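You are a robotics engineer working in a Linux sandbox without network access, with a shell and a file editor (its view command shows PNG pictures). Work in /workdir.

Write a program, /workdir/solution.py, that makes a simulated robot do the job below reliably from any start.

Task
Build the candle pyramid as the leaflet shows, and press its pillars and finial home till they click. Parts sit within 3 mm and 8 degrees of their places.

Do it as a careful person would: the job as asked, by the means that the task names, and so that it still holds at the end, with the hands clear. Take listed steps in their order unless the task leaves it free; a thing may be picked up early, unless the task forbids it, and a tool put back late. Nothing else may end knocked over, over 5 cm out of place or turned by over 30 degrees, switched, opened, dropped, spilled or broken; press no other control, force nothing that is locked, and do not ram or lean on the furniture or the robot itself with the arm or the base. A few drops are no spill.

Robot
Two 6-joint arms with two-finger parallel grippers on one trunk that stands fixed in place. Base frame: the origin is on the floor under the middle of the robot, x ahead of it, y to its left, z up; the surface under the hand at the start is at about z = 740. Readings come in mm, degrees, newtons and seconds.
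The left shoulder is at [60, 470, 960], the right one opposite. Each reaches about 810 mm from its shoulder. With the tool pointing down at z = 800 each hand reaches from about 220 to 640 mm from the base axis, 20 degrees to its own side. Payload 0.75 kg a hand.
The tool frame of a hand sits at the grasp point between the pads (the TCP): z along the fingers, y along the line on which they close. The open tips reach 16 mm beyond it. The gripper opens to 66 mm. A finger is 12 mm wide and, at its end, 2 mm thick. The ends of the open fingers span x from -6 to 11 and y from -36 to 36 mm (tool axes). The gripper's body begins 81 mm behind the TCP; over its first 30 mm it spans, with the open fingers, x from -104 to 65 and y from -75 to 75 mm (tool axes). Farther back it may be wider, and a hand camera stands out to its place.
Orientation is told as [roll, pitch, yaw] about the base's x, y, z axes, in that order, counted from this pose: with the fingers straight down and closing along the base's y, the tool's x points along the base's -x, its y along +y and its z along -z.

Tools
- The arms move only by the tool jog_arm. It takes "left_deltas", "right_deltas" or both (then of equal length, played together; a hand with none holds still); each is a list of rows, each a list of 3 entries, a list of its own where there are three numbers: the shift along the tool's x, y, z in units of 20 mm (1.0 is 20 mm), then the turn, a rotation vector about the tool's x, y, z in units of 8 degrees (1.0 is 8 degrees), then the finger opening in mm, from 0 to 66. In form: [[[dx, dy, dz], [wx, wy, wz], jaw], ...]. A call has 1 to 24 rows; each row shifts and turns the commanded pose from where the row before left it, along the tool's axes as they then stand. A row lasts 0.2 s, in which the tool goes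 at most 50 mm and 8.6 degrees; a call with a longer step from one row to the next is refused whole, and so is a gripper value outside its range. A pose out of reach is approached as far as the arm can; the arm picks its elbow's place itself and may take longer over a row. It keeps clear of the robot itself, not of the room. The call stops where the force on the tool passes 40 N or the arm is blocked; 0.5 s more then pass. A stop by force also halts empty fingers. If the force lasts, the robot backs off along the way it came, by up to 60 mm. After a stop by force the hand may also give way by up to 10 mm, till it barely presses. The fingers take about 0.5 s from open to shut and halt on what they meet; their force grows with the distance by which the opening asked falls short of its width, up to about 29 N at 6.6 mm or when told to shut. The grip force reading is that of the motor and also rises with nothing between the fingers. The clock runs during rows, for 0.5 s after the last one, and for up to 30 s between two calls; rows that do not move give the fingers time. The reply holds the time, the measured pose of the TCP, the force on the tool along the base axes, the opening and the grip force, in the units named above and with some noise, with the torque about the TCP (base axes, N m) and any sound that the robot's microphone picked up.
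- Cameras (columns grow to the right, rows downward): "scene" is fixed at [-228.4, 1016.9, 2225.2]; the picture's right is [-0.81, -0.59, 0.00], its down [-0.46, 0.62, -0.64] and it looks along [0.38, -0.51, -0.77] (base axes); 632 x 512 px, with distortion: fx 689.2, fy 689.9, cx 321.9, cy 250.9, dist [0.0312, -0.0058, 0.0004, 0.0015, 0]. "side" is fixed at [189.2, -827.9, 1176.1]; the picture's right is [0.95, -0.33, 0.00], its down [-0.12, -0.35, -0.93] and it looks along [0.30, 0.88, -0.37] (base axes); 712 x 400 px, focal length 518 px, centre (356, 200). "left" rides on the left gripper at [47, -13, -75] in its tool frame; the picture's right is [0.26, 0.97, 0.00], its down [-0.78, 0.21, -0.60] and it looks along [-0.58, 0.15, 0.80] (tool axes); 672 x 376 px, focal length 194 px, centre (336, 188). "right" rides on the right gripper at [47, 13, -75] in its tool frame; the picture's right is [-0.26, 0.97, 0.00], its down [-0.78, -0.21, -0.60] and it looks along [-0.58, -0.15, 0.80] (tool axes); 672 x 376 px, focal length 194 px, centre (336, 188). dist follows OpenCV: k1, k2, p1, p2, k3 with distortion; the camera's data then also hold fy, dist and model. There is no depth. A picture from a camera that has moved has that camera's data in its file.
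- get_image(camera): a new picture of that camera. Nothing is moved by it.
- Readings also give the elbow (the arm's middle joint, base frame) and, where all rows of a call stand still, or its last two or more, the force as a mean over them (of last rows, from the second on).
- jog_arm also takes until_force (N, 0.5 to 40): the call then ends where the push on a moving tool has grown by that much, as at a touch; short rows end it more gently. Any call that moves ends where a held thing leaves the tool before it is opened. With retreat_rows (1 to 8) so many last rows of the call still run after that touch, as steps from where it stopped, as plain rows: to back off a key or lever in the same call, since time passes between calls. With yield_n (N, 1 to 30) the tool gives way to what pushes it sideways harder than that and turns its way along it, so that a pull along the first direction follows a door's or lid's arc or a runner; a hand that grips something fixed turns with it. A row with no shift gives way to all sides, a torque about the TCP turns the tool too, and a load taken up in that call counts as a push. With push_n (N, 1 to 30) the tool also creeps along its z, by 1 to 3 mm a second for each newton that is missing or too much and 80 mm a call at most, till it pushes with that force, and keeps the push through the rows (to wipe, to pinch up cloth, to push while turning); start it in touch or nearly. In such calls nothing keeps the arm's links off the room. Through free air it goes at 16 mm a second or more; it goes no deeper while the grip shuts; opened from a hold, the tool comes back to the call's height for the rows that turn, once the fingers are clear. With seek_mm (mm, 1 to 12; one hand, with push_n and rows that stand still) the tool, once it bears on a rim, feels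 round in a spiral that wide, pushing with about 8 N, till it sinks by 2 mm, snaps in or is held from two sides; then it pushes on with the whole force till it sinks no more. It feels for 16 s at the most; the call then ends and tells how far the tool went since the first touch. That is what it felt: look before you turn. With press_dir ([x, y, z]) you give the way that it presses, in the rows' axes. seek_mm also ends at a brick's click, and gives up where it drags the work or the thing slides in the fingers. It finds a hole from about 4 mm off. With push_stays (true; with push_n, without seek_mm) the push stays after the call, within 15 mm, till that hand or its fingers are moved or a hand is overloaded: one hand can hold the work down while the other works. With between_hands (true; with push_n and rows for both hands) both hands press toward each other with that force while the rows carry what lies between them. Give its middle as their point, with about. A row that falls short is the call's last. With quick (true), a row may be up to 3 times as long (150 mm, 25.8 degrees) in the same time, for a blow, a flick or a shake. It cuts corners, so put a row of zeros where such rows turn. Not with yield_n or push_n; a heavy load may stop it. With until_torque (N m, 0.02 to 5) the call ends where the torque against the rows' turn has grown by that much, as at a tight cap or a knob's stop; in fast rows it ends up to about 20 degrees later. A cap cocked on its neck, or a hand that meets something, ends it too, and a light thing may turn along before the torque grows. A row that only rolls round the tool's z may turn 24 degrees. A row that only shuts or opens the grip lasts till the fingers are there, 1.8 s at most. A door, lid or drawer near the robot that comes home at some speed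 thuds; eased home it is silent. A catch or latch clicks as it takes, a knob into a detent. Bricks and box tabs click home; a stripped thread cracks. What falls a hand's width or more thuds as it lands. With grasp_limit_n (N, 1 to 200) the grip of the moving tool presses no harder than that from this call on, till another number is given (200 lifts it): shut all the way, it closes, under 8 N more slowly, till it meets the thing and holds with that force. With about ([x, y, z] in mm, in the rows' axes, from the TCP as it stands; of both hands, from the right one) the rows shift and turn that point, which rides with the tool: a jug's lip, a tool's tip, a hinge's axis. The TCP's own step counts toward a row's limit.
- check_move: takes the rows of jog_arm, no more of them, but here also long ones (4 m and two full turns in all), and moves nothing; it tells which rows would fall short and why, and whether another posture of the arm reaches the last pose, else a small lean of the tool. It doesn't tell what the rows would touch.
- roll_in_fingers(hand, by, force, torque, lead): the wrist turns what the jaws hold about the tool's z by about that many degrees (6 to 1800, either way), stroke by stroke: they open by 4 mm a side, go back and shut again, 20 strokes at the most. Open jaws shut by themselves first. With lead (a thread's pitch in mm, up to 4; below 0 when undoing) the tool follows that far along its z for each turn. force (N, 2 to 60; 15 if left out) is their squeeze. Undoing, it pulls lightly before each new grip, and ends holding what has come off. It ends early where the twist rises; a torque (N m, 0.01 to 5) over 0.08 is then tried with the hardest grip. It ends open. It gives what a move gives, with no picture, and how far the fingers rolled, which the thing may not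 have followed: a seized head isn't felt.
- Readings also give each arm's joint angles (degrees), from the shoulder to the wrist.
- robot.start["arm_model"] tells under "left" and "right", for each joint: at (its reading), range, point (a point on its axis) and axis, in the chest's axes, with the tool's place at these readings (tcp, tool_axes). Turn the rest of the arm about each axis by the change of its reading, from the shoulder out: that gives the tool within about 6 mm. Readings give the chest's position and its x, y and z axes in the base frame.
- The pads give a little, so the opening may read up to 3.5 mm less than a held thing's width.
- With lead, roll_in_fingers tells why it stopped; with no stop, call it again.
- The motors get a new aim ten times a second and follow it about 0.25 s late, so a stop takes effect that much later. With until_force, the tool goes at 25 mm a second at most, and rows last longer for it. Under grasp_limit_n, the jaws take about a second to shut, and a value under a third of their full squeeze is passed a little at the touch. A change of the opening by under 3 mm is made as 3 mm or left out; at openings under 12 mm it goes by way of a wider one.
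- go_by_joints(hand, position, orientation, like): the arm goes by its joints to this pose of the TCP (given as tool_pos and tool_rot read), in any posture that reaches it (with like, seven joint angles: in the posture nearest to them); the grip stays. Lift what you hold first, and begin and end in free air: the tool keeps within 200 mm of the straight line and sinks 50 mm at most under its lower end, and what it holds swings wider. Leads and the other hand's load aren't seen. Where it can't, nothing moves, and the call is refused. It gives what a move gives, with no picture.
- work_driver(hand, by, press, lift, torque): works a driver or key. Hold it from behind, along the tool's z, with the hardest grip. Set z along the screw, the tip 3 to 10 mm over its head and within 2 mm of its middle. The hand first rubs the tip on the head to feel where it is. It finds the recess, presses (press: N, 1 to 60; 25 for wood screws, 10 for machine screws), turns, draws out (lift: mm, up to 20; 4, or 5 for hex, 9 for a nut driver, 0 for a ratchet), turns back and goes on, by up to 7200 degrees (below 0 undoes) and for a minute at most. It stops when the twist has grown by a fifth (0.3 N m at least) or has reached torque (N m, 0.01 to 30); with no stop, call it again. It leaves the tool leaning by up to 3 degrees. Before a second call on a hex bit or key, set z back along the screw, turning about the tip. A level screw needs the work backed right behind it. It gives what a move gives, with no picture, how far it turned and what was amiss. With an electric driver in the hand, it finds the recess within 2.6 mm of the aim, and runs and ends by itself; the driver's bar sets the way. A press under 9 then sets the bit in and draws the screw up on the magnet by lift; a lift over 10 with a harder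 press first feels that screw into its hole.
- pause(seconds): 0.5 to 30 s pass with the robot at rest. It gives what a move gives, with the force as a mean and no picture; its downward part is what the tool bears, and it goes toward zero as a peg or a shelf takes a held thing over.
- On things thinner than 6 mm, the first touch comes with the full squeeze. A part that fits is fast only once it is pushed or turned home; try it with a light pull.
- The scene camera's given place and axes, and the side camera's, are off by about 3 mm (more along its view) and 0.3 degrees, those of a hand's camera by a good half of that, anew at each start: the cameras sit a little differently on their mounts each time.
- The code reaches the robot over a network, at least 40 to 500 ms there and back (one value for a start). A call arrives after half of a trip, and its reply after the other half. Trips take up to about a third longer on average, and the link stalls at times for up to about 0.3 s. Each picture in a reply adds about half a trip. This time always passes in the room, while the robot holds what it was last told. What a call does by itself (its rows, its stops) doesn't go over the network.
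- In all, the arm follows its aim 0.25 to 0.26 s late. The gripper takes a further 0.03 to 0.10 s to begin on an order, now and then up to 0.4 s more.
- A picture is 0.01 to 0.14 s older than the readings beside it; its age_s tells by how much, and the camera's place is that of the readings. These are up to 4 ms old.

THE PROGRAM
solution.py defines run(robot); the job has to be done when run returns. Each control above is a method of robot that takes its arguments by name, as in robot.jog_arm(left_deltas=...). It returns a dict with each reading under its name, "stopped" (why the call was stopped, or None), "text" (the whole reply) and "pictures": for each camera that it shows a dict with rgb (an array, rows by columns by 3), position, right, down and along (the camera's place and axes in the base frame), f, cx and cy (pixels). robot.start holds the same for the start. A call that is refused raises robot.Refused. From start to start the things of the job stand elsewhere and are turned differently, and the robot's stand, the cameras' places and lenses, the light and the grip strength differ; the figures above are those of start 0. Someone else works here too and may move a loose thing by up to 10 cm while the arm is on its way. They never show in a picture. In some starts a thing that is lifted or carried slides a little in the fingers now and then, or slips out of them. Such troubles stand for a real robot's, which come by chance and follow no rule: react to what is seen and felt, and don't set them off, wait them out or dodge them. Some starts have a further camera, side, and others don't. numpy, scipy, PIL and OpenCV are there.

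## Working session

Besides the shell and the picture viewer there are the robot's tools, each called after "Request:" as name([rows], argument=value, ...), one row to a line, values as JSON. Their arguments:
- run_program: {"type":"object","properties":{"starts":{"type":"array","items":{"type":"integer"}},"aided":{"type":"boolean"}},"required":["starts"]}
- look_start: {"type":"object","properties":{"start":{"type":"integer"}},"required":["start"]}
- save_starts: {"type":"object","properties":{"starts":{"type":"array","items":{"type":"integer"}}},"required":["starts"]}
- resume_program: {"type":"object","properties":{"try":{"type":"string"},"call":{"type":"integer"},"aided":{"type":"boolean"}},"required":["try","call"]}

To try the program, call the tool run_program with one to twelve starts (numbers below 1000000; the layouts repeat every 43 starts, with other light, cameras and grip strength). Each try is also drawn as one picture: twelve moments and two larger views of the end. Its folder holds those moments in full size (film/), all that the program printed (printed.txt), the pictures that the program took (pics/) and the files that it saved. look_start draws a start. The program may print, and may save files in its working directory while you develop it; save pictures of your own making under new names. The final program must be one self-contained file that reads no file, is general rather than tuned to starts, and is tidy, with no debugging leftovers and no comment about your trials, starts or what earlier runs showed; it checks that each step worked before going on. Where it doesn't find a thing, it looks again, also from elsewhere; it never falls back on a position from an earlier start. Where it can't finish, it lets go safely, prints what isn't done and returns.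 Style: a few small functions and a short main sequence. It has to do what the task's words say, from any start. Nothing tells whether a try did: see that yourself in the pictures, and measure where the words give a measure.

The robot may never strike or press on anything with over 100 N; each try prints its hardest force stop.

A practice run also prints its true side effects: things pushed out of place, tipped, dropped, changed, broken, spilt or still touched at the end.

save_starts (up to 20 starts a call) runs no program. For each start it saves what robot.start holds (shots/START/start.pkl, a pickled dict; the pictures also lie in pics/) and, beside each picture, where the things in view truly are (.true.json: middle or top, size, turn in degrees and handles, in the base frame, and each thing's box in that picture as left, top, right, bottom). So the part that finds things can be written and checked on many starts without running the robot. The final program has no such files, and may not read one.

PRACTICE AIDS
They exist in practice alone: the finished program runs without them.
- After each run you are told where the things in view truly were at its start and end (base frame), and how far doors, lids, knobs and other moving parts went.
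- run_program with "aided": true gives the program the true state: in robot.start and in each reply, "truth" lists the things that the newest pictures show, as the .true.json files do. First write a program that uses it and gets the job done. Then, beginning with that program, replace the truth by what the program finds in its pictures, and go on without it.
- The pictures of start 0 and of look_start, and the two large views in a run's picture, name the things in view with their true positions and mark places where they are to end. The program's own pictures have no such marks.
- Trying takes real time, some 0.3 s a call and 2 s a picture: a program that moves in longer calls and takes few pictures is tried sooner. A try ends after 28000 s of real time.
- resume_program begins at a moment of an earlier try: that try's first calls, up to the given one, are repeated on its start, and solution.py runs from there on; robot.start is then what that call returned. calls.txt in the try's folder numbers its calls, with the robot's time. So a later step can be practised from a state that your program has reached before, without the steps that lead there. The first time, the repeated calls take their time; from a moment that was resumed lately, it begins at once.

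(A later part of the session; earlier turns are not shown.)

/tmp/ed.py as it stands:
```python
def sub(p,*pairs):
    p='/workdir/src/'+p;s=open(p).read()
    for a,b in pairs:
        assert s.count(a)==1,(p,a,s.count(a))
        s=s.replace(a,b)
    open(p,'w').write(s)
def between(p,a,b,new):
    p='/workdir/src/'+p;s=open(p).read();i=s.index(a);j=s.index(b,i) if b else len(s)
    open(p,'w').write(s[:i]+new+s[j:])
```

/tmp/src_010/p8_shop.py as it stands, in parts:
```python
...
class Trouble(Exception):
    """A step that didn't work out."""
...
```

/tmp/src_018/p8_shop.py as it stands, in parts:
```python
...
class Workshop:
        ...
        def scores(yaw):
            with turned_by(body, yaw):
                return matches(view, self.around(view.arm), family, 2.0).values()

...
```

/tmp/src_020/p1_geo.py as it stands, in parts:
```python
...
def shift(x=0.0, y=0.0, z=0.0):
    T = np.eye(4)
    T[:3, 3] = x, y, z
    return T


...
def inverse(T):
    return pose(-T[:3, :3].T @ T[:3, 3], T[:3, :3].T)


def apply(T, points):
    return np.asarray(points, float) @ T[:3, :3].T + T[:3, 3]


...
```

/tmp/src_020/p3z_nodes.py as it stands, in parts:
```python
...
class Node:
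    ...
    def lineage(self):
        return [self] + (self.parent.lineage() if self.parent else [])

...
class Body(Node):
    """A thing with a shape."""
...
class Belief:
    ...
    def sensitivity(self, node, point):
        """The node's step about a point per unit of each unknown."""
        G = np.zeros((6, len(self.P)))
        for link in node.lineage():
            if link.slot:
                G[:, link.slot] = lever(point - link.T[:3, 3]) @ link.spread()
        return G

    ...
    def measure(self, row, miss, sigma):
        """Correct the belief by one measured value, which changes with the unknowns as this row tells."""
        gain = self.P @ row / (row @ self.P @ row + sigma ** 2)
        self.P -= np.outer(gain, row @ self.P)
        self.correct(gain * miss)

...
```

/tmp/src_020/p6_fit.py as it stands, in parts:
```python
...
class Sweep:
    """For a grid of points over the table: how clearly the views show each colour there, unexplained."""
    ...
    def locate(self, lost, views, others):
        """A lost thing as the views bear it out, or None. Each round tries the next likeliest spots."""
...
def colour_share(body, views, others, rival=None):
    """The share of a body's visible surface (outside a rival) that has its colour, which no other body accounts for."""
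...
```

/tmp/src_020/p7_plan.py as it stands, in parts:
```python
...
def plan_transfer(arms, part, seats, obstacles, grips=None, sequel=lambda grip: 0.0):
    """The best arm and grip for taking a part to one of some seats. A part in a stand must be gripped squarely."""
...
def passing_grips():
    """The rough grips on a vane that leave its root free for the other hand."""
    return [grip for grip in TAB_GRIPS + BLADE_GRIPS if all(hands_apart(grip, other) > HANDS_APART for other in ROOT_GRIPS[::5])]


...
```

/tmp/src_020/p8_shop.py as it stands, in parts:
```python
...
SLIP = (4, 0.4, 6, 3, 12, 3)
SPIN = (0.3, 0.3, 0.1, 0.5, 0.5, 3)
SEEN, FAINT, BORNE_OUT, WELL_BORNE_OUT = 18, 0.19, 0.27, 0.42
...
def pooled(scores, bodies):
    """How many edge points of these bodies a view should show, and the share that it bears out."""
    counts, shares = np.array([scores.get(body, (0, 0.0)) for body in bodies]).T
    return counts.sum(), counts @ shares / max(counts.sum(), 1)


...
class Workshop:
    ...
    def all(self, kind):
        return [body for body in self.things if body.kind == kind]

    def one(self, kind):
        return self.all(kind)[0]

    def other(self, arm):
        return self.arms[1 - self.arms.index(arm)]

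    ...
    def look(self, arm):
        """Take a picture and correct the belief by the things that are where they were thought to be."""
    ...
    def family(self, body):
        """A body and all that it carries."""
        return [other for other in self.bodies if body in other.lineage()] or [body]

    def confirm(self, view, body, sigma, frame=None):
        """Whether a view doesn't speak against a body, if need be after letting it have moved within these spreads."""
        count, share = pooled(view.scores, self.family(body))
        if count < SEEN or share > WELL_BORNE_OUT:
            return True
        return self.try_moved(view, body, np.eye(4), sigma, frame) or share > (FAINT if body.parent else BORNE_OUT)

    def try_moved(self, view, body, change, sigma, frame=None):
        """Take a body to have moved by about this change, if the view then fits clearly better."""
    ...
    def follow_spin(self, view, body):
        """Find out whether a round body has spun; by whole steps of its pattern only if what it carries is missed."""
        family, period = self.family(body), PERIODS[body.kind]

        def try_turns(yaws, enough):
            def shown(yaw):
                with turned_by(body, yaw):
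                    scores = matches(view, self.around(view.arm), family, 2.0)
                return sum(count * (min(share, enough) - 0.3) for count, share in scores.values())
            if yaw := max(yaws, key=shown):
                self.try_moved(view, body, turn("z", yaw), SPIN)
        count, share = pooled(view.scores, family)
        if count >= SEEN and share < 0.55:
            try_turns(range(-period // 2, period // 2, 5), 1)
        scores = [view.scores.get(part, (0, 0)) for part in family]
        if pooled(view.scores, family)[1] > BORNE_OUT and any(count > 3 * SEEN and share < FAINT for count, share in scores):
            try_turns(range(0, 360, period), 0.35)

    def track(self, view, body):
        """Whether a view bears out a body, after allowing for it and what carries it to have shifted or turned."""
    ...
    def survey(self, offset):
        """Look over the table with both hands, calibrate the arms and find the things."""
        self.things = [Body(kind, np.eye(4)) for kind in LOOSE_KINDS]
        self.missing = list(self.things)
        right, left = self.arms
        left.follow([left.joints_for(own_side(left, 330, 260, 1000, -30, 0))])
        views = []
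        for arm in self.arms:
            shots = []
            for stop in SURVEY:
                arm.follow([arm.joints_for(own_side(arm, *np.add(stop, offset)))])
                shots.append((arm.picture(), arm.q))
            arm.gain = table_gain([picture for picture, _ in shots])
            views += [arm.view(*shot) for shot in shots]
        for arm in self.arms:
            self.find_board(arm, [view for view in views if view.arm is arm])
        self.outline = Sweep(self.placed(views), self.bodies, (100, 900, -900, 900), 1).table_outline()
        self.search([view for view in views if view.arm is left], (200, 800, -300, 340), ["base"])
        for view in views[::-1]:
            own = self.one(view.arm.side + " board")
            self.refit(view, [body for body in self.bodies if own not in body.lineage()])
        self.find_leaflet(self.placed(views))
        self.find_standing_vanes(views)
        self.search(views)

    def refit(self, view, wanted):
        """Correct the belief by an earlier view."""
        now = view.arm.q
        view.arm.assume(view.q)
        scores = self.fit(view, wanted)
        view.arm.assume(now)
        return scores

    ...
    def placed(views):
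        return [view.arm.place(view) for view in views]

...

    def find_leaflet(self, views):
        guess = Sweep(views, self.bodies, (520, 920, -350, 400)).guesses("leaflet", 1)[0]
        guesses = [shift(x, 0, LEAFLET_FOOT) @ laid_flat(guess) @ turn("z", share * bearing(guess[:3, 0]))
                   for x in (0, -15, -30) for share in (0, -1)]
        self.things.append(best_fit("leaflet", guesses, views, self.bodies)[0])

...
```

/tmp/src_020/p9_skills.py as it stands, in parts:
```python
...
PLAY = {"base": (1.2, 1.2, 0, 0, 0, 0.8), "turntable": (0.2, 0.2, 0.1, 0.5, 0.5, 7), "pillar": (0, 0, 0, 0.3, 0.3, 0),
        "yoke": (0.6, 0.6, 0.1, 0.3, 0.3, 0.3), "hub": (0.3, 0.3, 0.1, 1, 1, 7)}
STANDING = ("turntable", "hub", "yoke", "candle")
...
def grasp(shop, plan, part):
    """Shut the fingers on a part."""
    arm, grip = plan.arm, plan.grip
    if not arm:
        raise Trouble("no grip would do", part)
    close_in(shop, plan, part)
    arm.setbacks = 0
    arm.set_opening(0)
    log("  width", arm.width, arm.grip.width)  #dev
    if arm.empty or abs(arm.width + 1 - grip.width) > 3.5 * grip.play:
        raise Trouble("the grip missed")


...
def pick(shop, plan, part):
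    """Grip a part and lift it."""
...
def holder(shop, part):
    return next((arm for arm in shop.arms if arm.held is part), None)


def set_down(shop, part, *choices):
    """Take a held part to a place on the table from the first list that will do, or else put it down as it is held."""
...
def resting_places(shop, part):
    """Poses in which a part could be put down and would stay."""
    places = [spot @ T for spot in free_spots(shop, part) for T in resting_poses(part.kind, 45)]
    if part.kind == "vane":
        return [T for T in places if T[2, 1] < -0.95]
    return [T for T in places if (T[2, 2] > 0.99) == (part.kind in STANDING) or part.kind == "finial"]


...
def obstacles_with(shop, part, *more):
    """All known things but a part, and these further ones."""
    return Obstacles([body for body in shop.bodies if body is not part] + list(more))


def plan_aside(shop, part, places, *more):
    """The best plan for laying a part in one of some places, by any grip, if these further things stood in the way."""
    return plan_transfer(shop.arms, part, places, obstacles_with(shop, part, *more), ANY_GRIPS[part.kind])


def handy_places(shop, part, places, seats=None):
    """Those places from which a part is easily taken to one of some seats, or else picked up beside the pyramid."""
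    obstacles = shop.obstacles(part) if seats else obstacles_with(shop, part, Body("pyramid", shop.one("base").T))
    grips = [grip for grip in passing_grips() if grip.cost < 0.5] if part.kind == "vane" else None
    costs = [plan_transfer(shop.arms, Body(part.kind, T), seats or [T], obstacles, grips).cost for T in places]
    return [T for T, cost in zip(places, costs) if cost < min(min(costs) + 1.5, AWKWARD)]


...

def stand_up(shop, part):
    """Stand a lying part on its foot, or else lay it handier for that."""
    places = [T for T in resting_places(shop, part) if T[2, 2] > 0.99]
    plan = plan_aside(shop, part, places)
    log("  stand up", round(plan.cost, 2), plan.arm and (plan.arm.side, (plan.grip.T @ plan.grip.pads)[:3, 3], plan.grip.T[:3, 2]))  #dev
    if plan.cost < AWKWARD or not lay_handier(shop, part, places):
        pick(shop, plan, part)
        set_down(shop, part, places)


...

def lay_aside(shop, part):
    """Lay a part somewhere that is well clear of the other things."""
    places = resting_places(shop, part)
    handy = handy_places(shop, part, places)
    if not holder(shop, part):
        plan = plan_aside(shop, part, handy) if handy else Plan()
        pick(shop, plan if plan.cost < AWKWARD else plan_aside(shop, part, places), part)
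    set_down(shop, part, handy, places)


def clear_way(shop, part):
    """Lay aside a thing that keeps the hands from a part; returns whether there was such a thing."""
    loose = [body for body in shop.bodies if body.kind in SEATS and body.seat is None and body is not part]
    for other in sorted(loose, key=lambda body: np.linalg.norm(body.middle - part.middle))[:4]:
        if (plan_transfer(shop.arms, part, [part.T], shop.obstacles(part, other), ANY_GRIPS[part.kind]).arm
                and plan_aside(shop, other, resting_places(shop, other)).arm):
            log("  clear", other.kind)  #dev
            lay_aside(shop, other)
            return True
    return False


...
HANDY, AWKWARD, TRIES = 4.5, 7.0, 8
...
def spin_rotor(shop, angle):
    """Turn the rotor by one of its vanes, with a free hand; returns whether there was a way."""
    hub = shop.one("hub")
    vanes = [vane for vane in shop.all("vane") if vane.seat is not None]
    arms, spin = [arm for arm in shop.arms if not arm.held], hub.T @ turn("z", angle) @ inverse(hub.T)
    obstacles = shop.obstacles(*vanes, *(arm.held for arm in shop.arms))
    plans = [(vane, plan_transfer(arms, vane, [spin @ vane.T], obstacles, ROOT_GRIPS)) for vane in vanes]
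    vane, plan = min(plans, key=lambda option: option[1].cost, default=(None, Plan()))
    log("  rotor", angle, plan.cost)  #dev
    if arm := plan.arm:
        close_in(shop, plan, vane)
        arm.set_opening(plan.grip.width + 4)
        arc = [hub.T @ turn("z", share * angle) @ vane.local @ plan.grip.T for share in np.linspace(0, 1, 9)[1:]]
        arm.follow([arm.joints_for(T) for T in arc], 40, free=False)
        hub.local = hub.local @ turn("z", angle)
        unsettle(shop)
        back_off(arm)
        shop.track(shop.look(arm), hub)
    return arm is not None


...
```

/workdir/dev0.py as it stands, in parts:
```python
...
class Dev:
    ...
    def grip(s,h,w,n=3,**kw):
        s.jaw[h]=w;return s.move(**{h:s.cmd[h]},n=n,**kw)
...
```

```bash
cd /workdir; cat > /tmp/e3.py <<'EOF'
from ed import *
sub('p8_shop.py',
("""        return self.try_moved(view, body, np.eye(4), sigma, frame) or share > (FAINT if body.parent else BORNE_OUT)
""","""        return (self.try_moved(view, body, np.eye(4), sigma, frame) or share > (FAINT if body.parent else BORNE_OUT)
                or self.stands_out(view, body))

    def stands_out(self, view, body):
        \"\"\"Whether a view shows a seated part by its colour, as it may where a shadow hides its edges.\"\"\"
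        others = [other for other in self.bodies if other is not body]
        return body.kind not in SUPPORTS and body.seat is not None and colour_share(body, self.placed([view]), others) > 0.7
"""),
("""        scores = [view.scores.get(part, (0, 0)) for part in family]
        if pooled(view.scores, family)[1] > BORNE_OUT and any(count > 3 * SEEN and share < FAINT for count, share in scores):
            try_turns(range(0, 360, period), 0.35)
""","""        missed = [part for part in family[1:] if pooled(view.scores, [part])[0] > 3 * SEEN and view.scores[part][1] < FAINT]
        if pooled(view.scores, family)[1] > BORNE_OUT and not all(self.confirm(view, part, RATTLE) for part in missed):
            try_turns(range(0, 360, period), 0.35)
"""),
("""SPIN = (0.3""","""RATTLE = (1, 1, 1, 4, 3, 3)
SPIN = (0.3"""),
("""        return [other for other in self.bodies if body in other.lineage()] or [body]
""","""        return [body] + [other for other in self.bodies if body in other.lineage()[1:]]
"""),
("""        for view in views[::-1]:
            own = self.one(view.arm.side + " board")
            self.refit(view, [body for body in self.bodies if own not in body.lineage()])
""","""        for arm in (left, right):
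            own, board = [view for view in views if view.arm is arm], self.one(arm.side + " board")
            if arm is right:
                self.link_arms(own)
            for view in own[::-1]:
                self.refit(view, [body for body in self.bodies if board not in body.lineage()])
"""),
("""    def find_leaflet(self, views):
""","""    def link_arms(self, views):
        \"\"\"Bring the right arm, whose views these are, roughly into line with the left one's place for the base.\"\"\"
        base, board = self.one("base"), self.one("right board")
        others, (x, y, _) = [body for body in self.bodies if body is not base], base.middle
        sweep = Sweep(self.placed(views), others, (x - 170, x + 170, y - 170, y + 170))
        sweep.allowed = np.linalg.norm(sweep.xy - (x, y), axis=-1) < 55
        if base in self.bodies and (found := sweep.locate(Body("base", base.T @ shift(0, 0, 500)), views, others)):
            on_board = apply(inverse(board.T), found.middle)
            log("link", found.middle - base.middle)  #dev
            for k in (0, 1):
                row = self.belief.sensitivity(base, base.middle) - self.belief.sensitivity(board, base.middle)
                self.belief.measure(row[k], (apply(board.T, on_board) - base.middle)[k], 3)

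    def find_leaflet(self, views):
"""))
sub('p9_skills.py',
(""""hub": (0.3, 0.3, 0.1, 1, 1, 7)}""",""""hub": (0.3, 0.3, 0.1, 1, 1, 7), "vane": (0.15, 0.1, 0.15, 1, 0.5, 0.5)}"""),
("""raise Trouble("the grip missed")""","""raise Trouble("the grip missed", part)"""),
("""        shop.track(shop.look(arm), hub)
""","""        shop.track(shop.look(arm), vane)
"""))
EOF
cd /tmp && python3 e3.py; grep -n "self.family(\|shop.family(" /workdir/src/*.py | cut -c1-190
```

```text
/workdir/src/p8_shop.py:139:        count, share = pooled(view.scores, self.family(body))
/workdir/src/p8_shop.py:152:        family = self.family(body)
/workdir/src/p8_shop.py:169:        family, period = self.family(body), PERIODS[body.kind]
/workdir/src/p8_shop.py:193:            if link.kind in ("turntable", "hub") or self.family(link) == self.all("base"):
/workdir/src/p8_shop.py:195:        if body.kind in SUPPORTS or pooled(view.scores, self.family(body))[0] < SEEN:
/workdir/src/p8_shop.py:261:            self.lose(body if any(pooled(view.scores, self.family(root))[1] > 0.2 for view in views) else root)
/workdir/src/p8_shop.py:323:            scores = [pooled(self.refit(view, self.family(board) + arm.fingers), self.family(board)) for view in views]
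/workdir/src/p9_skills.py:88:                  or not shop.track(view, stand) and pooled(view.scores, shop.family(stand))[1] < 0.12):
/workdir/src/p9_skills.py:264:    for body in shop.family(shop.one("base")):
/workdir/src/p9_skills.py:670:    if len(shop.family(base)) == 1:
```

```bash
cd /workdir; cat > /tmp/e4.py <<'EOF'
from ed import *
sub('p8_shop.py',("""sweep.locate(Body("base", base.T @ shift(0, 0, 500)), views, others)""","""sweep.locate(base, views, others)"""))
between('p9_skills.py','def handy_places(','def stand_up(','''def handy_places(shop, part, seats=None):
    """Ever longer lists of resting places, by the ease of taking a part from there to one of some seats.

    Without seats, what counts is the ease of picking it up beside the pyramid.
    """
    places = resting_places(shop, part)
    obstacles = shop.obstacles(part) if seats else obstacles_with(shop, part, Body("pyramid", shop.one("base").T))
    grips = [grip for grip in passing_grips() if grip.cost < 0.5] if part.kind == "vane" else None
    costs = [plan_transfer(shop.arms, Body(part.kind, T), seats or [T], obstacles, grips).cost for T in places]
    limits = [min(min(costs, default=0) + margin, AWKWARD) for margin in (1.5, 3, AWKWARD)] + [np.inf]
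    return [[T for T, cost in zip(places, costs) if cost <= limit] for limit in limits]


def plan_laying(shop, part, choices):
    """A plan for laying a part in a place from the first list for which that is easy, or else just for picking it up."""
    plans = (plan_aside(shop, part, places) for places in choices if places)
    return next((plan for plan in plans if plan.cost < AWKWARD + 2), None) or plan_aside(shop, part, [part.T])


def lay_handier(shop, part, seats):
    """Lay a part down so that it can better be taken to one of some seats; returns whether there was such a way."""
    choices = handy_places(shop, part, seats)
    plan = plan_laying(shop, part, choices) if choices[-2] else Plan()
    log("  handier", part.kind, [len(places) for places in choices], round(plan.cost, 2), plan.arm and plan.grip.width)  #dev
    if plan.arm:
        pick(shop, plan, part)
        set_down(shop, part, *choices)
    return plan.arm is not None


''')
between('p9_skills.py','def lay_aside(','def clear_way(','''def lay_aside(shop, part):
    """Lay a part somewhere that is well clear of the other things."""
    choices = handy_places(shop, part)
    if not holder(shop, part):
        pick(shop, plan_laying(shop, part, choices), part)
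    set_down(shop, part, *choices)


''')
EOF
cd /tmp && cat ed.py && python3 e4.py
```

```text
def sub(p,*pairs):
    p='/workdir/src/'+p;s=open(p).read()
    for a,b in pairs:
        assert s.count(a)==1,(p,a,s.count(a))
        s=s.replace(a,b)
    open(p,'w').write(s)
def between(p,a,b,new):
    p='/workdir/src/'+p;s=open(p).read();i=s.index(a);j=s.index(b,i) if b else len(s)
    open(p,'w').write(s[:i]+new+s[j:])
```

```bash
cd /workdir; wc -l src/*; ls runs | tail -15; cat devsol.py; cat build.py
```

```text
    65 src/p1_geo.py
   117 src/p2_shapes.py
    58 src/p3_parts.txt
   105 src/p3z_nodes.py
   206 src/p4_view.py
   237 src/p5_arm.py
   300 src/p6_fit.py
   330 src/p7_plan.py
   378 src/p8_shop.py
   783 src/p9_skills.py
  2579 total
019_start422
019_start424
019_start428
020_start430
020_start431
020_start432
020_start433
020_start434
020_start435
020_start436
020_start437
020_start438
020_start439
020_start440
020_start441
import sys; sys.path.insert(0,'/workdir')
import lib
from lib import *
from rec import Rec
import traceback,time
_press=lib.press_home
def press(shop,part):
    part.presses=getattr(part,'presses',0)+1
    try: _press(shop,part)
    finally:
        if part.presses>=3: part.clicked=True
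lib.G['press_home']=press
_build=lib.build
def build(shop):
    while (r:=_build(shop)) and r.split()[0] in ('fir','toadstool','snowman','candle','vane') and r.split()[0] not in DEV['skip']:
        log('GIVING UP',r);DEV['skip'].append(r.split()[0]);lib.clear_hands(shop)
        for b in list(shop.missing): shop.missing.remove(b);shop.things.remove(b)
    return r
lib.G['build']=build
_step=lib.dev_step
def step(shop,name):
    _step(shop,name)
    if time.time()-DEV['R'].t0>DEV['limit']: raise TimeoutError
lib.G['dev_step']=step
def run(robot):
    R=DEV['R']=Rec(robot);start=int(os.getcwd().split('start')[-1])
    DEV['skip']=[];DEV['limit']=125*60
    try: lib.run(R)
    except Exception: R.pr(traceback.format_exc())
    print('ok',R.t)
"""joins src/ into one self-contained file"""
import os,re,json,sys,numpy as np
def src(n): return open('/workdir/src/'+n).read()
HEAD='''"""Builds the candle pyramid.

The two hand cameras compare what they see with solid models of the parts. One Kalman filter holds the poses of
all things and the errors of both arms, so every picture improves both. Grips and paths are planned on the
same models, and each step is checked by sight, by the fingers' opening, by how far a part sinks and by its click.
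"""
import collections
import contextlib
import copy
import functools
import itertools
import math
import re

import cv2
import numpy as np
from scipy.spatial import cKDTree
from scipy.spatial.transform import Rotation

'''
def build(dev=False):
    names='TABLE, BOARD, WOOD, BLADE, WHITE, RED, GREEN, BRASS, HOLE, BLACK'.split(', ')
    C=json.load(open('/workdir/colours.json'))
    def num(x,d): return ('%.*f'%(d,x)).rstrip('0').rstrip('.').replace('-0','0') if abs(x)<0.5*10**-d else ('%.*f'%(d,x)).rstrip('0').rstrip('.')
    def tup(v,d): return '('+', '.join(num(x,d) or '0' for x in v)+')'
    col='# Colour class, mean of colour_features and root of its inverse covariance.\nCOLOURS = [\n'+''.join('    (%s, %s, (%s)),\n'%(names[c],tup(m,3),', '.join(tup(r,2) for r in root)) for c,m,root in C)+']\n'
    RGB=np.array([(150,172,150),(85,45,25),(205,175,105),(205,195,150),(200,195,188),(160,30,25),(25,80,35),(170,120,30),(45,30,15),(22,22,20)],float)
    col+='LIGHTNESS = np.array([%s])\nPIXEL_OFFSET = 0.5\n'%', '.join('%.2f'%x for x in [*np.log(RGB.mean(1)),5])
    parts=[src('p1_geo.py'),src('p2_shapes.py'),src('p3_parts.txt').replace('~','').rstrip()+'\nSOLIDS["other finger"] = mirrored(SOLIDS["finger"])\nSHAPES = {kind: Shape(solids) for kind, solids in SOLIDS.items()}\n',src('p3z_nodes.py')]
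    v=src('p4_view.py').replace('\n\n\ndef colour_features','\n'+col+'\n\ndef colour_features',1).replace('def table_gain','COLOUR_FIT = colour_table()\nLENIENT_FIT = lenient_table()\n\n\ndef table_gain',1)
    parts+=[v]+[src(n) for n in sorted(os.listdir('/workdir/src')) if n>'p5' and n.endswith('.py')]
    text=HEAD+'\n\n\n'.join(p.strip('\n') for p in parts)+'\n'
    if not dev: text=''.join(l for l in text.splitlines(True) if not l.rstrip().endswith('#dev'))
    text=re.sub(r'\n{4,}','\n\n\n',text)
    return text
if __name__=='__main__':
    open(sys.argv[1],'w').write(build())
```

```bash
cd /workdir; sed -n 1,420p src/p9_skills.py
```

```text
# ---------------------------------------------------------------- picking and placing

IN_HAND = (0.8, 0.3, 0.8, 1.2, 2.5, 1.2)
PLAY = {"base": (1.2, 1.2, 0, 0, 0, 0.8), "turntable": (0.2, 0.2, 0.1, 0.5, 0.5, 7), "pillar": (0, 0, 0, 0.3, 0.3, 0),
        "yoke": (0.6, 0.6, 0.1, 0.3, 0.3, 0.3), "hub": (0.3, 0.3, 0.1, 1, 1, 7), "vane": (0.15, 0.1, 0.15, 1, 0.5, 0.5)}
STANDING = ("turntable", "hub", "yoke", "candle")
SETBACKS = 3
PECKS = [(0, 0), (0, 0), (0, 0), (0, 0), (-1, 0), (0, 1), (0, -1), (1, 0), (-1.8, 0), (0, 0)]
PRESS_FORCES = (8, 14, 20, 25, 30, 34)


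def close_in(shop, plan, part):
    """Bring the open fingers round a part under the camera's eye."""
    arm, grip = plan.arm, plan.grip
    arm.work = part
    arm.failures.append(part.T @ grip.T)
    shop.travel(arm, exits(part.T @ grip.T)[0], grip.opening, part)
    for distance in (16, 0):
        view = shop.look(arm)
        log("  near", part.kind, view.scores.get(part), step_between(arm.tool.T, part.T @ grip.T))  #dev
        if distance and shop.turn_round(view, part):
            raise Trouble("it lies the other way round")
        if not shop.track(view, part) and (distance or pooled(view.scores, [part])[1] < FAINT):
            raise Trouble("it isn't where it was", part)
        arm.grip = grip
        arm.slide(part.T @ grip.T @ shift(0, 0, -distance), 120 if distance else 50)
    for allowed in (1.6, 2.2, 6):
        log("  close", step_between(np.eye(4), inverse(arm.tool.T) @ part.T @ grip.T))  #dev
        if np.linalg.norm(apply(inverse(arm.tool.T), (part.T @ grip.T)[:3, 3]) * (0.8, 1.2, 0.7)) < allowed:
            return
        arm.slide(part.T @ grip.T, 50)
    raise Trouble("the fingers are held up")


def back_off(arm):
    """Open the fingers and draw them back."""
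    arm.set_opening(arm.grip.opening)
    arm.held = arm.grip = None
    arm.slide(exits(arm.tool.T)[0])


def grasp(shop, plan, part):
    """Shut the fingers on a part."""
    arm, grip = plan.arm, plan.grip
    if not arm:
        raise Trouble("no grip would do", part)
    close_in(shop, plan, part)
    arm.setbacks = 0
    arm.set_opening(0)
    log("  width", arm.width, arm.grip.width)  #dev
    if arm.empty or abs(arm.width + 1 - grip.width) > 3.5 * grip.play:
        raise Trouble("the grip missed", part)


def take_hold(shop, arm, part):
    """Take a grasped part to ride with the hand, centred between the fingers."""
    grip, pads = arm.grip, arm.tool.T @ arm.grip.pads
    aside = (inverse(pads) @ part.T @ grip.T @ grip.pads)[1, 3]
    T = shift(*-aside * pads[:3, 1]) @ part.T @ grip.T @ inverse(grip.held)
    shop.settle(part, arm.tool, T, np.multiply(IN_HAND, grip.play), pads)
    arm.held, part.seat, part.clicked = part, None, False


def came_along(shop, view, stand, point):
    """Whether a view shows a stand to have been lifted at this point, by a part that sticks in it."""
    if pooled(view.scores, [stand])[1] > WELL_BORNE_OUT:
        return False
    hinge = shift(*point) @ turn("z", bearing(stand.middle - point))
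    guesses = [Body(stand.kind, shift(0, 0, rise) @ hinge @ turn("y", slope) @ inverse(hinge) @ stand.T)
               for rise, slope in ((0, 0), (30, 0), (30, 6))]
    others = [body for body in shop.bodies if stand not in body.lineage()]
    scores = [fit_alone(guess, shop.placed([view]), others, (8, 5, 3, 1.6, 0.9)) for guess in guesses]
    rise = apply(guesses[np.argmax(scores)].T @ inverse(stand.T), point)[2] - point[2]
    log("  along?", np.round(scores, 2), round(rise, 1))  #dev
    return max(scores) > BORNE_OUT and rise > 10


def pick(shop, plan, part):
    """Grip a part and lift it."""
    arm, stand, rest = plan.arm, part.parent, part.local
    lift = max(LIFT, ENTRY[part.kind] + 10) if shop.one("base") in part.lineage() else LIFT
    grasp(shop, plan, part)
    take_hold(shop, arm, part)
    start = arm.tool.T
    arm.slide(shift(0, 0, lift) @ start, 90, free=False)
    view = watch(shop, arm)
    if stand and (came_along(shop, view, stand, (stand.T @ rest)[:3, 3])
                  or not shop.track(view, stand) and pooled(view.scores, shop.family(stand))[1] < 0.12):
        arm.slide(start, 40, free=False)
        shop.settle(part, stand, stand.T @ rest, np.multiply(NUDGE, 0.3))
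        arm.held = None
        raise Trouble("its stand came along", part)
    arm.failures.clear()


def give_up_hold(arm, reason):
    """Stop the step; the held part has to be laid down and gripped anew."""
    arm.setbacks = SETBACKS
    raise Trouble(reason)


def watch(shop, arm, target=None):
    """Look at the held part and at what it is going onto; follow it if it has slid in the fingers."""
    part, pads = arm.held, arm.tool.T @ arm.grip.pads
    shop.belief.loosen(part, np.multiply(IN_HAND, 0.2), pads)
    before = part.local  #dev
    view = shop.look(arm)
    if arm.empty:
        raise Trouble("it slipped out of the fingers")
    if not (shop.track(view, part) or find_in_hand(shop, view, arm) or not target or watch_across(shop, arm)):
        give_up_hold(arm, "it has shifted in the fingers")
    if target and target.kind == "hub" and view.scores.get(target, (0,))[0] < 2 * SEEN:
        give_up_hold(arm, "it hides the hub")
    log("  held", view.scores.get(part), step_between(before @ shift(*part.shape.middle), part.local @ shift(*part.shape.middle)), arm.width, view.scores.get(target))  #dev
    if target and not shop.track(view, target):
        raise Trouble(f"the {target.kind} isn't where it was", target)
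    return view


def watch_across(shop, arm):
    """Let the other hand's camera tell how far the held part is from this hand's camera; returns whether it saw it."""
    part, pads = arm.held, arm.tool.T @ arm.grip.pads
    shop.belief.loosen(part, IN_HAND, pads)
    before = inverse(shop.one("base").T) @ part.T  #dev
    with contextlib.suppress(Trouble):
        view = shop.look_across(arm, part.T[:3, 3] + 5 * UP)
        if view:
            seen = shop.track(view, part) or find_in_hand(shop, view, arm)
            d = step_between(shop.one("base").T @ before, part.T); sight = unit((part.T[:3, 3] - arm.camera.T[:3, 3]) * [1, 1, 0]); M = np.array([sight, np.cross(UP, sight), UP])  #dev
            log("  ACROSS", part.kind, view.scores.get(part), M @ d[:3], M @ d[3:])  #dev
            return seen
    return False


def find_in_hand(shop, view, arm):
    """Find a held part again that has slid or swung far in the fingers."""
    part, pads = arm.held, arm.tool.T @ arm.grip.pads
    swings = [turn("y", angle) for angle in (0, 20, -20, 45, -45)] + [turn("x", angle) for angle in (20, -20)]
    for drop, swing in itertools.product((0, 8, 16), swings):
        T = shift(0, 0, -drop) @ pads @ swing @ inverse(pads) @ part.T
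        if shop.try_moved(view, part, inverse(part.T) @ T, SLIP, pads):
            return True
    return False


def hand_over(shop, giver, seats):
    """Let the other hand take a roughly held vane, by its root if it can then put it in; returns that hand."""
    part, taker = giver.held, shop.other(giver)
    obstacles, hold = shop.obstacles(part), giver.grip.but(held=inverse(part.local))
    plan = plan_onward(taker, part, seats, obstacles, hold)
    if plan.cost > AWKWARD:
        plan = plan_relay(taker, hold)
    log("  onward", taker.side, round(plan.cost, 2), plan.arm and (plan.grip.width, (plan.grip.T @ plan.grip.pads)[:3, 3], plan.grip.T[:3, 2], hands_apart(hold, plan.grip)))  #dev
    meeting = plan_meeting(giver, taker, plan.grip, obstacles) if plan.cost < AWKWARD + 2 else None
    if meeting is None:
        give_up_hold(giver, "the hands can't meet")
    shop.travel(giver, meeting @ hold.held)
    watch(shop, giver)
    shop.belief.loosen(giver.tool, (3, 3, 3, 1, 1, 1))
    grasp(shop, plan, part)
    take_hold(shop, taker, part)
    shop.belief.loosen(part, np.multiply(IN_HAND, 1.5), taker.tool.T @ plan.grip.pads)
    taker.failures.clear()
    giver.held = None
    back_off(giver)
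    view = shop.look(giver)
    shop.track(view, part)
    log("  given", view.scores.get(part))  #dev
    watch(shop, taker)
    return taker


def plan_carry(shop, arm, places, height):
    """The cost of bringing the held part down from this height to the place that suits the hold best, and its pose there."""
    part = arm.held
    visits = Visits(arm, arm.grip.but(T=inverse(part.local)), part, equal_poses(part, places), height)
    return visits.best(shop.obstacles(part))


def carry(shop, arm, places, target):
    """Bring the held part over one of some places; returns its index and the part's turn there, or None."""
    part = arm.held
    height = ENTRY[part.kind] + HOVER if target else LIFT
    end = plan_carry(shop, arm, places, height)[1]
    if end is None:
        return None
    k = min(range(len(places)), key=lambda k: np.linalg.norm(places[k][:3, 3] - end[:3, 3]))
    log("  carry", k, arm.joints_for(end @ inverse(part.local)).round())  #dev
    shop.travel(arm, shift(0, 0, height) @ end @ inverse(part.local))
    watch(shop, arm, target)
    return k, inverse(places[k]) @ end


def feel(shop, arm, target, mouth):
    """Use a blocked part's touch on the rim of its mouth to tell how far away its foot is; returns whether it is there."""
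    part, belief = arm.held, shop.belief
    unsettle(shop)
    belief.loosen(part, (1.5, 0.3, 1.5, 0.5, 1.5, 0.5), arm.tool.T @ arm.grip.pads)
    belief.loosen(arm.tool, (0.5, 0.5, 0.5, 0.2, 0.2, 0.2))
    before = (inverse(mouth()) @ part.T)[:3, 3]  #dev
    watch(shop, arm, target)
    foot, gap = part.T[:3, 3], (part.T - mouth())[2, 3]
    seen = (inverse(mouth()) @ part.T)[:3, 3]  #dev
    if -2.5 < gap < 4.5:
        belief.measure((belief.sensitivity(part, foot) - belief.sensitivity(target, foot))[2], -gap, 0.5)
    log("  FELT", part.kind, before, seen, (inverse(mouth()) @ part.T)[:3, 3], inverse(mouth())[:3, :3] @ unit(foot - arm.camera.T[:3, 3]))  #dev
    belief.loosen(arm.tool, (0.5, 0.5, 0.5, 0.2, 0.2, 0.2))
    return -2.5 < gap < 4.5


def thread(shop, arm, target, place, height, last):
    """Get the held part into the mouth of a hole that lies this high over its place, in light pecks.

    A peck goes down in stages, each with the lag that shows a block. Through the last mouth it goes to the bottom.
    """
    part, on_rim = arm.held, True
    stages = [(4, 2.6), (8.5, 3.5)] if height > 12 else [(4, 2.6)]
    stages += [(height + 2.5, 8 if part.kind in PRESS_GRIPS else 6)] * last

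    def mouth():
        return place() @ shift(0, 0, height)

    def move(aim, speed=80, free=False):
        """Move the part's foot to this offset from the mouth; returns by how much it misses that."""
        goal = shift(*aim) @ mouth()
        if np.linalg.norm((goal - part.T)[:2, 3]) > 12:
            raise Trouble("its place has moved")
        arm.slide(goal @ inverse(part.local), speed, free)
        log("  at", aim, step_between(goal, part.T), arm.force)  #dev
        return part.T[:3, 3] - goal[:3, 3]
    for peck, (ahead, across) in enumerate(PECKS):
        sight = unit((part.T[:3, 3] - arm.camera.T[:3, 3]) * [1, 1, 0])
        aim = ahead * sight + across * np.cross(UP, sight)
        for tries, rise in enumerate((8, 4, 3.6, 3.2, 3.2, 3.2)):
            miss = move(aim + UP * rise, free=rise + height > ENTRY[part.kind])
            if miss[2] > 8 and arm.force[2] > 6:
                raise Trouble("something is in the way", target)
            if tries < 2:
                unseen = watch(shop, arm, target).scores.get(target, (0,))[0] < SEEN and target.kind != "spindle"
                if unseen or not tries and (peck > 1 or not on_rim):
                    watch_across(shop, arm)
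                miss = (part.T - mouth())[:3, 3] - aim
            if tries and np.linalg.norm(miss[:2]) < 0.45 + 0.1 * tries:
                break
        if all(move(aim - UP * depth, 40)[2] < lag for depth, lag in stages):
            return
        log("  BLOCKED", part.kind, (ahead, across), round((part.T - mouth())[2, 3], 1))  #dev
        on_rim = feel(shop, arm, target, mouth)
    raise Trouble("it doesn't go in")


def let_go(shop, arm, part):
    """Leave a part where it is taken to be; returns whether it is then seen there."""
    arm.held = None
    back_off(arm)
    view = shop.look(arm)
    seen = shop.track(view, part)
    log("  left", view.scores.get(part), seen)  #dev
    return seen


def unsettle(shop):
    """Allow for the pyramid having been moved a little by a touch."""
    for body in shop.family(shop.one("base")):
        shop.belief.loosen(body, PLAY.get(body.kind, np.zeros(6)))


def holder(shop, part):
    return next((arm for arm in shop.arms if arm.held is part), None)


def set_down(shop, part, *choices):
    """Take a held part to a place on the table from the first list that will do, or else put it down as it is held."""
    arm = holder(shop, part)
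    for places in (*choices, places_as_held(shop, part)):
        if chosen := places and carry(shop, arm, places, None):
            break
    else:
        raise Trouble("there is no place to put it down")
    place = places[chosen[0]] @ chosen[1]
    arm.slide(shift(0, 0, 6) @ place @ inverse(part.local), 80)
    arm.slide(shift(0, 0, -3) @ place @ inverse(part.local), 40, free=False)
    if arm.force[2] > 10:
        arm.slide(shift(0, 0, 0.5) @ arm.tool.T, 40, free=False)
    shop.settle(part, None, part.T, (1, 1, 1, 3, 3, 3), shift(*part.middle))
    if not let_go(shop, arm, part):
        raise Trouble("it didn't stay where it was put", part)


def free_spots(shop, part):
    """A few spots for a part that are well clear of the other things."""
    xy = np.mgrid[300:620:20, -480:481:20].reshape(2, -1).T
    others = np.vstack([apply(body.T, body.shape.skin(8)[0]) for body in shop.bodies if body is not part])
    room = cKDTree(others[others[:, 2] > BOARD_Z + 1, :2]).query(xy)[0] - part.shape.radius
    ways = 0.9 * part.shape.radius * (np.array(list(np.ndindex(3, 3))) - 1)
    floors = [floor_heights(shop.bodies, xy + way) for way in ways]
    room[(np.ptp(floors, axis=0) > 0) | (floors[4] > BOARD_Z) | ~shop.on_table(xy, part.shape.radius + 15)] = -1
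    worth = np.minimum(room, 50) + np.minimum(np.linalg.norm(xy - shop.one("base").T[:2, 3], axis=1), 260) / 3
    worth -= np.linalg.norm(xy - part.middle[:2], axis=1) / 15 + np.abs(xy[:, 0] - 420) / 10
    if arm := holder(shop, part):
        worth -= np.maximum(np.linalg.norm(xy - arm.stand.T[:2, 3], axis=1) - 460, 0) / 2
    spots = []
    for _ in range(3):
        k = np.where(room > 4, worth, -np.inf).argmax()
        spots += [shift(*xy[k], floors[4][k])] if room[k] > 4 else []
        room[np.linalg.norm(xy - xy[k], axis=1) < 90] = -1
    return spots


def resting_places(shop, part):
    """Poses in which a part could be put down and would stay."""
    places = [spot @ T for spot in free_spots(shop, part) for T in resting_poses(part.kind, 45)]
    if part.kind == "vane":
        return [T for T in places if T[2, 1] < -0.95]
    return [T for T in places if (T[2, 2] > 0.99) == (part.kind in STANDING) or part.kind == "finial"]


def places_as_held(shop, part):
    """Poses in which a held part or the fingertips would just touch the table, with the hand pointing down."""
    places = []
    for heading, tilt, roll in itertools.product(range(0, 360, 45), (0, 25), (-35, 0, 35)):
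        tool = tool_pose(0, 0, 0, heading, tilt) @ turn("x", roll)
        T = tool @ part.local
        low = min(apply(T, part.shape.vertices)[:, 2].min(), apply(tool, hand_shape(40).vertices)[:, 2].min() - 4)
        places.append(shift(*-apply(T, part.shape.middle)[:2], -low) @ T)
    return [spot @ T for spot in free_spots(shop, part) for T in places]


def obstacles_with(shop, part, *more):
    """All known things but a part, and these further ones."""
    return Obstacles([body for body in shop.bodies if body is not part] + list(more))


def plan_aside(shop, part, places, *more):
    """The best plan for laying a part in one of some places, by any grip, if these further things stood in the way."""
    return plan_transfer(shop.arms, part, places, obstacles_with(shop, part, *more), ANY_GRIPS[part.kind])


def handy_places(shop, part, seats=None):
    """Ever longer lists of resting places, by the ease of taking a part from there to one of some seats.

    Without seats, what counts is the ease of picking it up beside the pyramid.
    """
    places = resting_places(shop, part)
    obstacles = shop.obstacles(part) if seats else obstacles_with(shop, part, Body("pyramid", shop.one("base").T))
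    grips = [grip for grip in passing_grips() if grip.cost < 0.5] if part.kind == "vane" else None
    costs = [plan_transfer(shop.arms, Body(part.kind, T), seats or [T], obstacles, grips).cost for T in places]
    limits = [min(min(costs, default=0) + margin, AWKWARD) for margin in (1.5, 3, AWKWARD)] + [np.inf]
    return [[T for T, cost in zip(places, costs) if cost <= limit] for limit in limits]


def plan_laying(shop, part, choices):
    """A plan for laying a part in a place from the first list for which that is easy, or else just for picking it up."""
    plans = (plan_aside(shop, part, places) for places in choices if places)
    return next((plan for plan in plans if plan.cost < AWKWARD + 2), None) or plan_aside(shop, part, [part.T])


def lay_handier(shop, part, seats):
    """Lay a part down so that it can better be taken to one of some seats; returns whether there was such a way."""
    choices = handy_places(shop, part, seats)
    plan = plan_laying(shop, part, choices) if choices[-2] else Plan()
    log("  handier", part.kind, [len(places) for places in choices], round(plan.cost, 2), plan.arm and plan.grip.width)  #dev
    if plan.arm:
        pick(shop, plan, part)
        set_down(shop, part, *choices)
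    return plan.arm is not None


def stand_up(shop, part):
    """Stand a lying part on its foot, or else lay it handier for that."""
    places = [T for T in resting_places(shop, part) if T[2, 2] > 0.99]
    plan = plan_aside(shop, part, places)
    log("  stand up", round(plan.cost, 2), plan.arm and (plan.arm.side, (plan.grip.T @ plan.grip.pads)[:3, 3], plan.grip.T[:3, 2]))  #dev
    if plan.cost < AWKWARD or not lay_handier(shop, part, places):
        pick(shop, plan, part)
        set_down(shop, part, places)


def hemmed_in(shop, part):
    """Whether a loose part can be taken now, but hardly once the pyramid stands beside it."""
    base = shop.one("base")
    if part.parent or np.linalg.norm(part.middle - base.middle) > 240:
        return False
    places = resting_places(shop, part)
    now, later = (plan_aside(shop, part, places, *more).cost for more in ([], [Body("pyramid", base.T)]))
    return later > max(now + 2, AWKWARD)


def lay_aside(shop, part):
    """Lay a part somewhere that is well clear of the other things."""
    choices = handy_places(shop, part)
    if not holder(shop, part):
        pick(shop, plan_laying(shop, part, choices), part)
    set_down(shop, part, *choices)


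def clear_way(shop, part):
    """Lay aside a thing that keeps the hands from a part; returns whether there was such a thing."""
    loose = [body for body in shop.bodies if body.kind in SEATS and body.seat is None and body is not part]
    for other in sorted(loose, key=lambda body: np.linalg.norm(body.middle - part.middle))[:4]:
        if (plan_transfer(shop.arms, part, [part.T], shop.obstacles(part, other), ANY_GRIPS[part.kind]).arm
                and plan_aside(shop, other, resting_places(shop, other)).arm):
            log("  clear", other.kind)  #dev
            lay_aside(shop, other)
            return True
    return False


# ---------------------------------------------------------------- the pyramid

HANDY, AWKWARD, TRIES = 4.5, 7.0, 8
SEAT = 15.8
YOKE_TOP = TABLE_Z + SEAT + 124
SEATS = {
    "turntable": ("base", [shift(0, 0, SEAT)]),
    "fir": ("turntable", [shift(0, 0, PLATE) @ FIGURE_SOCKETS[0]]),
    "toadstool": ("turntable", [shift(0, 0, PLATE) @ FIGURE_SOCKETS[1]]),
    "snowman": ("turntable", [shift(0, 0, PLATE) @ FIGURE_SOCKETS[2]]),
    "candle": ("base", [shift(*at, SEAT) for at in CUPS]),
    "pillar": ("base", [shift(*at, SEAT) for at in PILLAR_SOCKETS]),
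```

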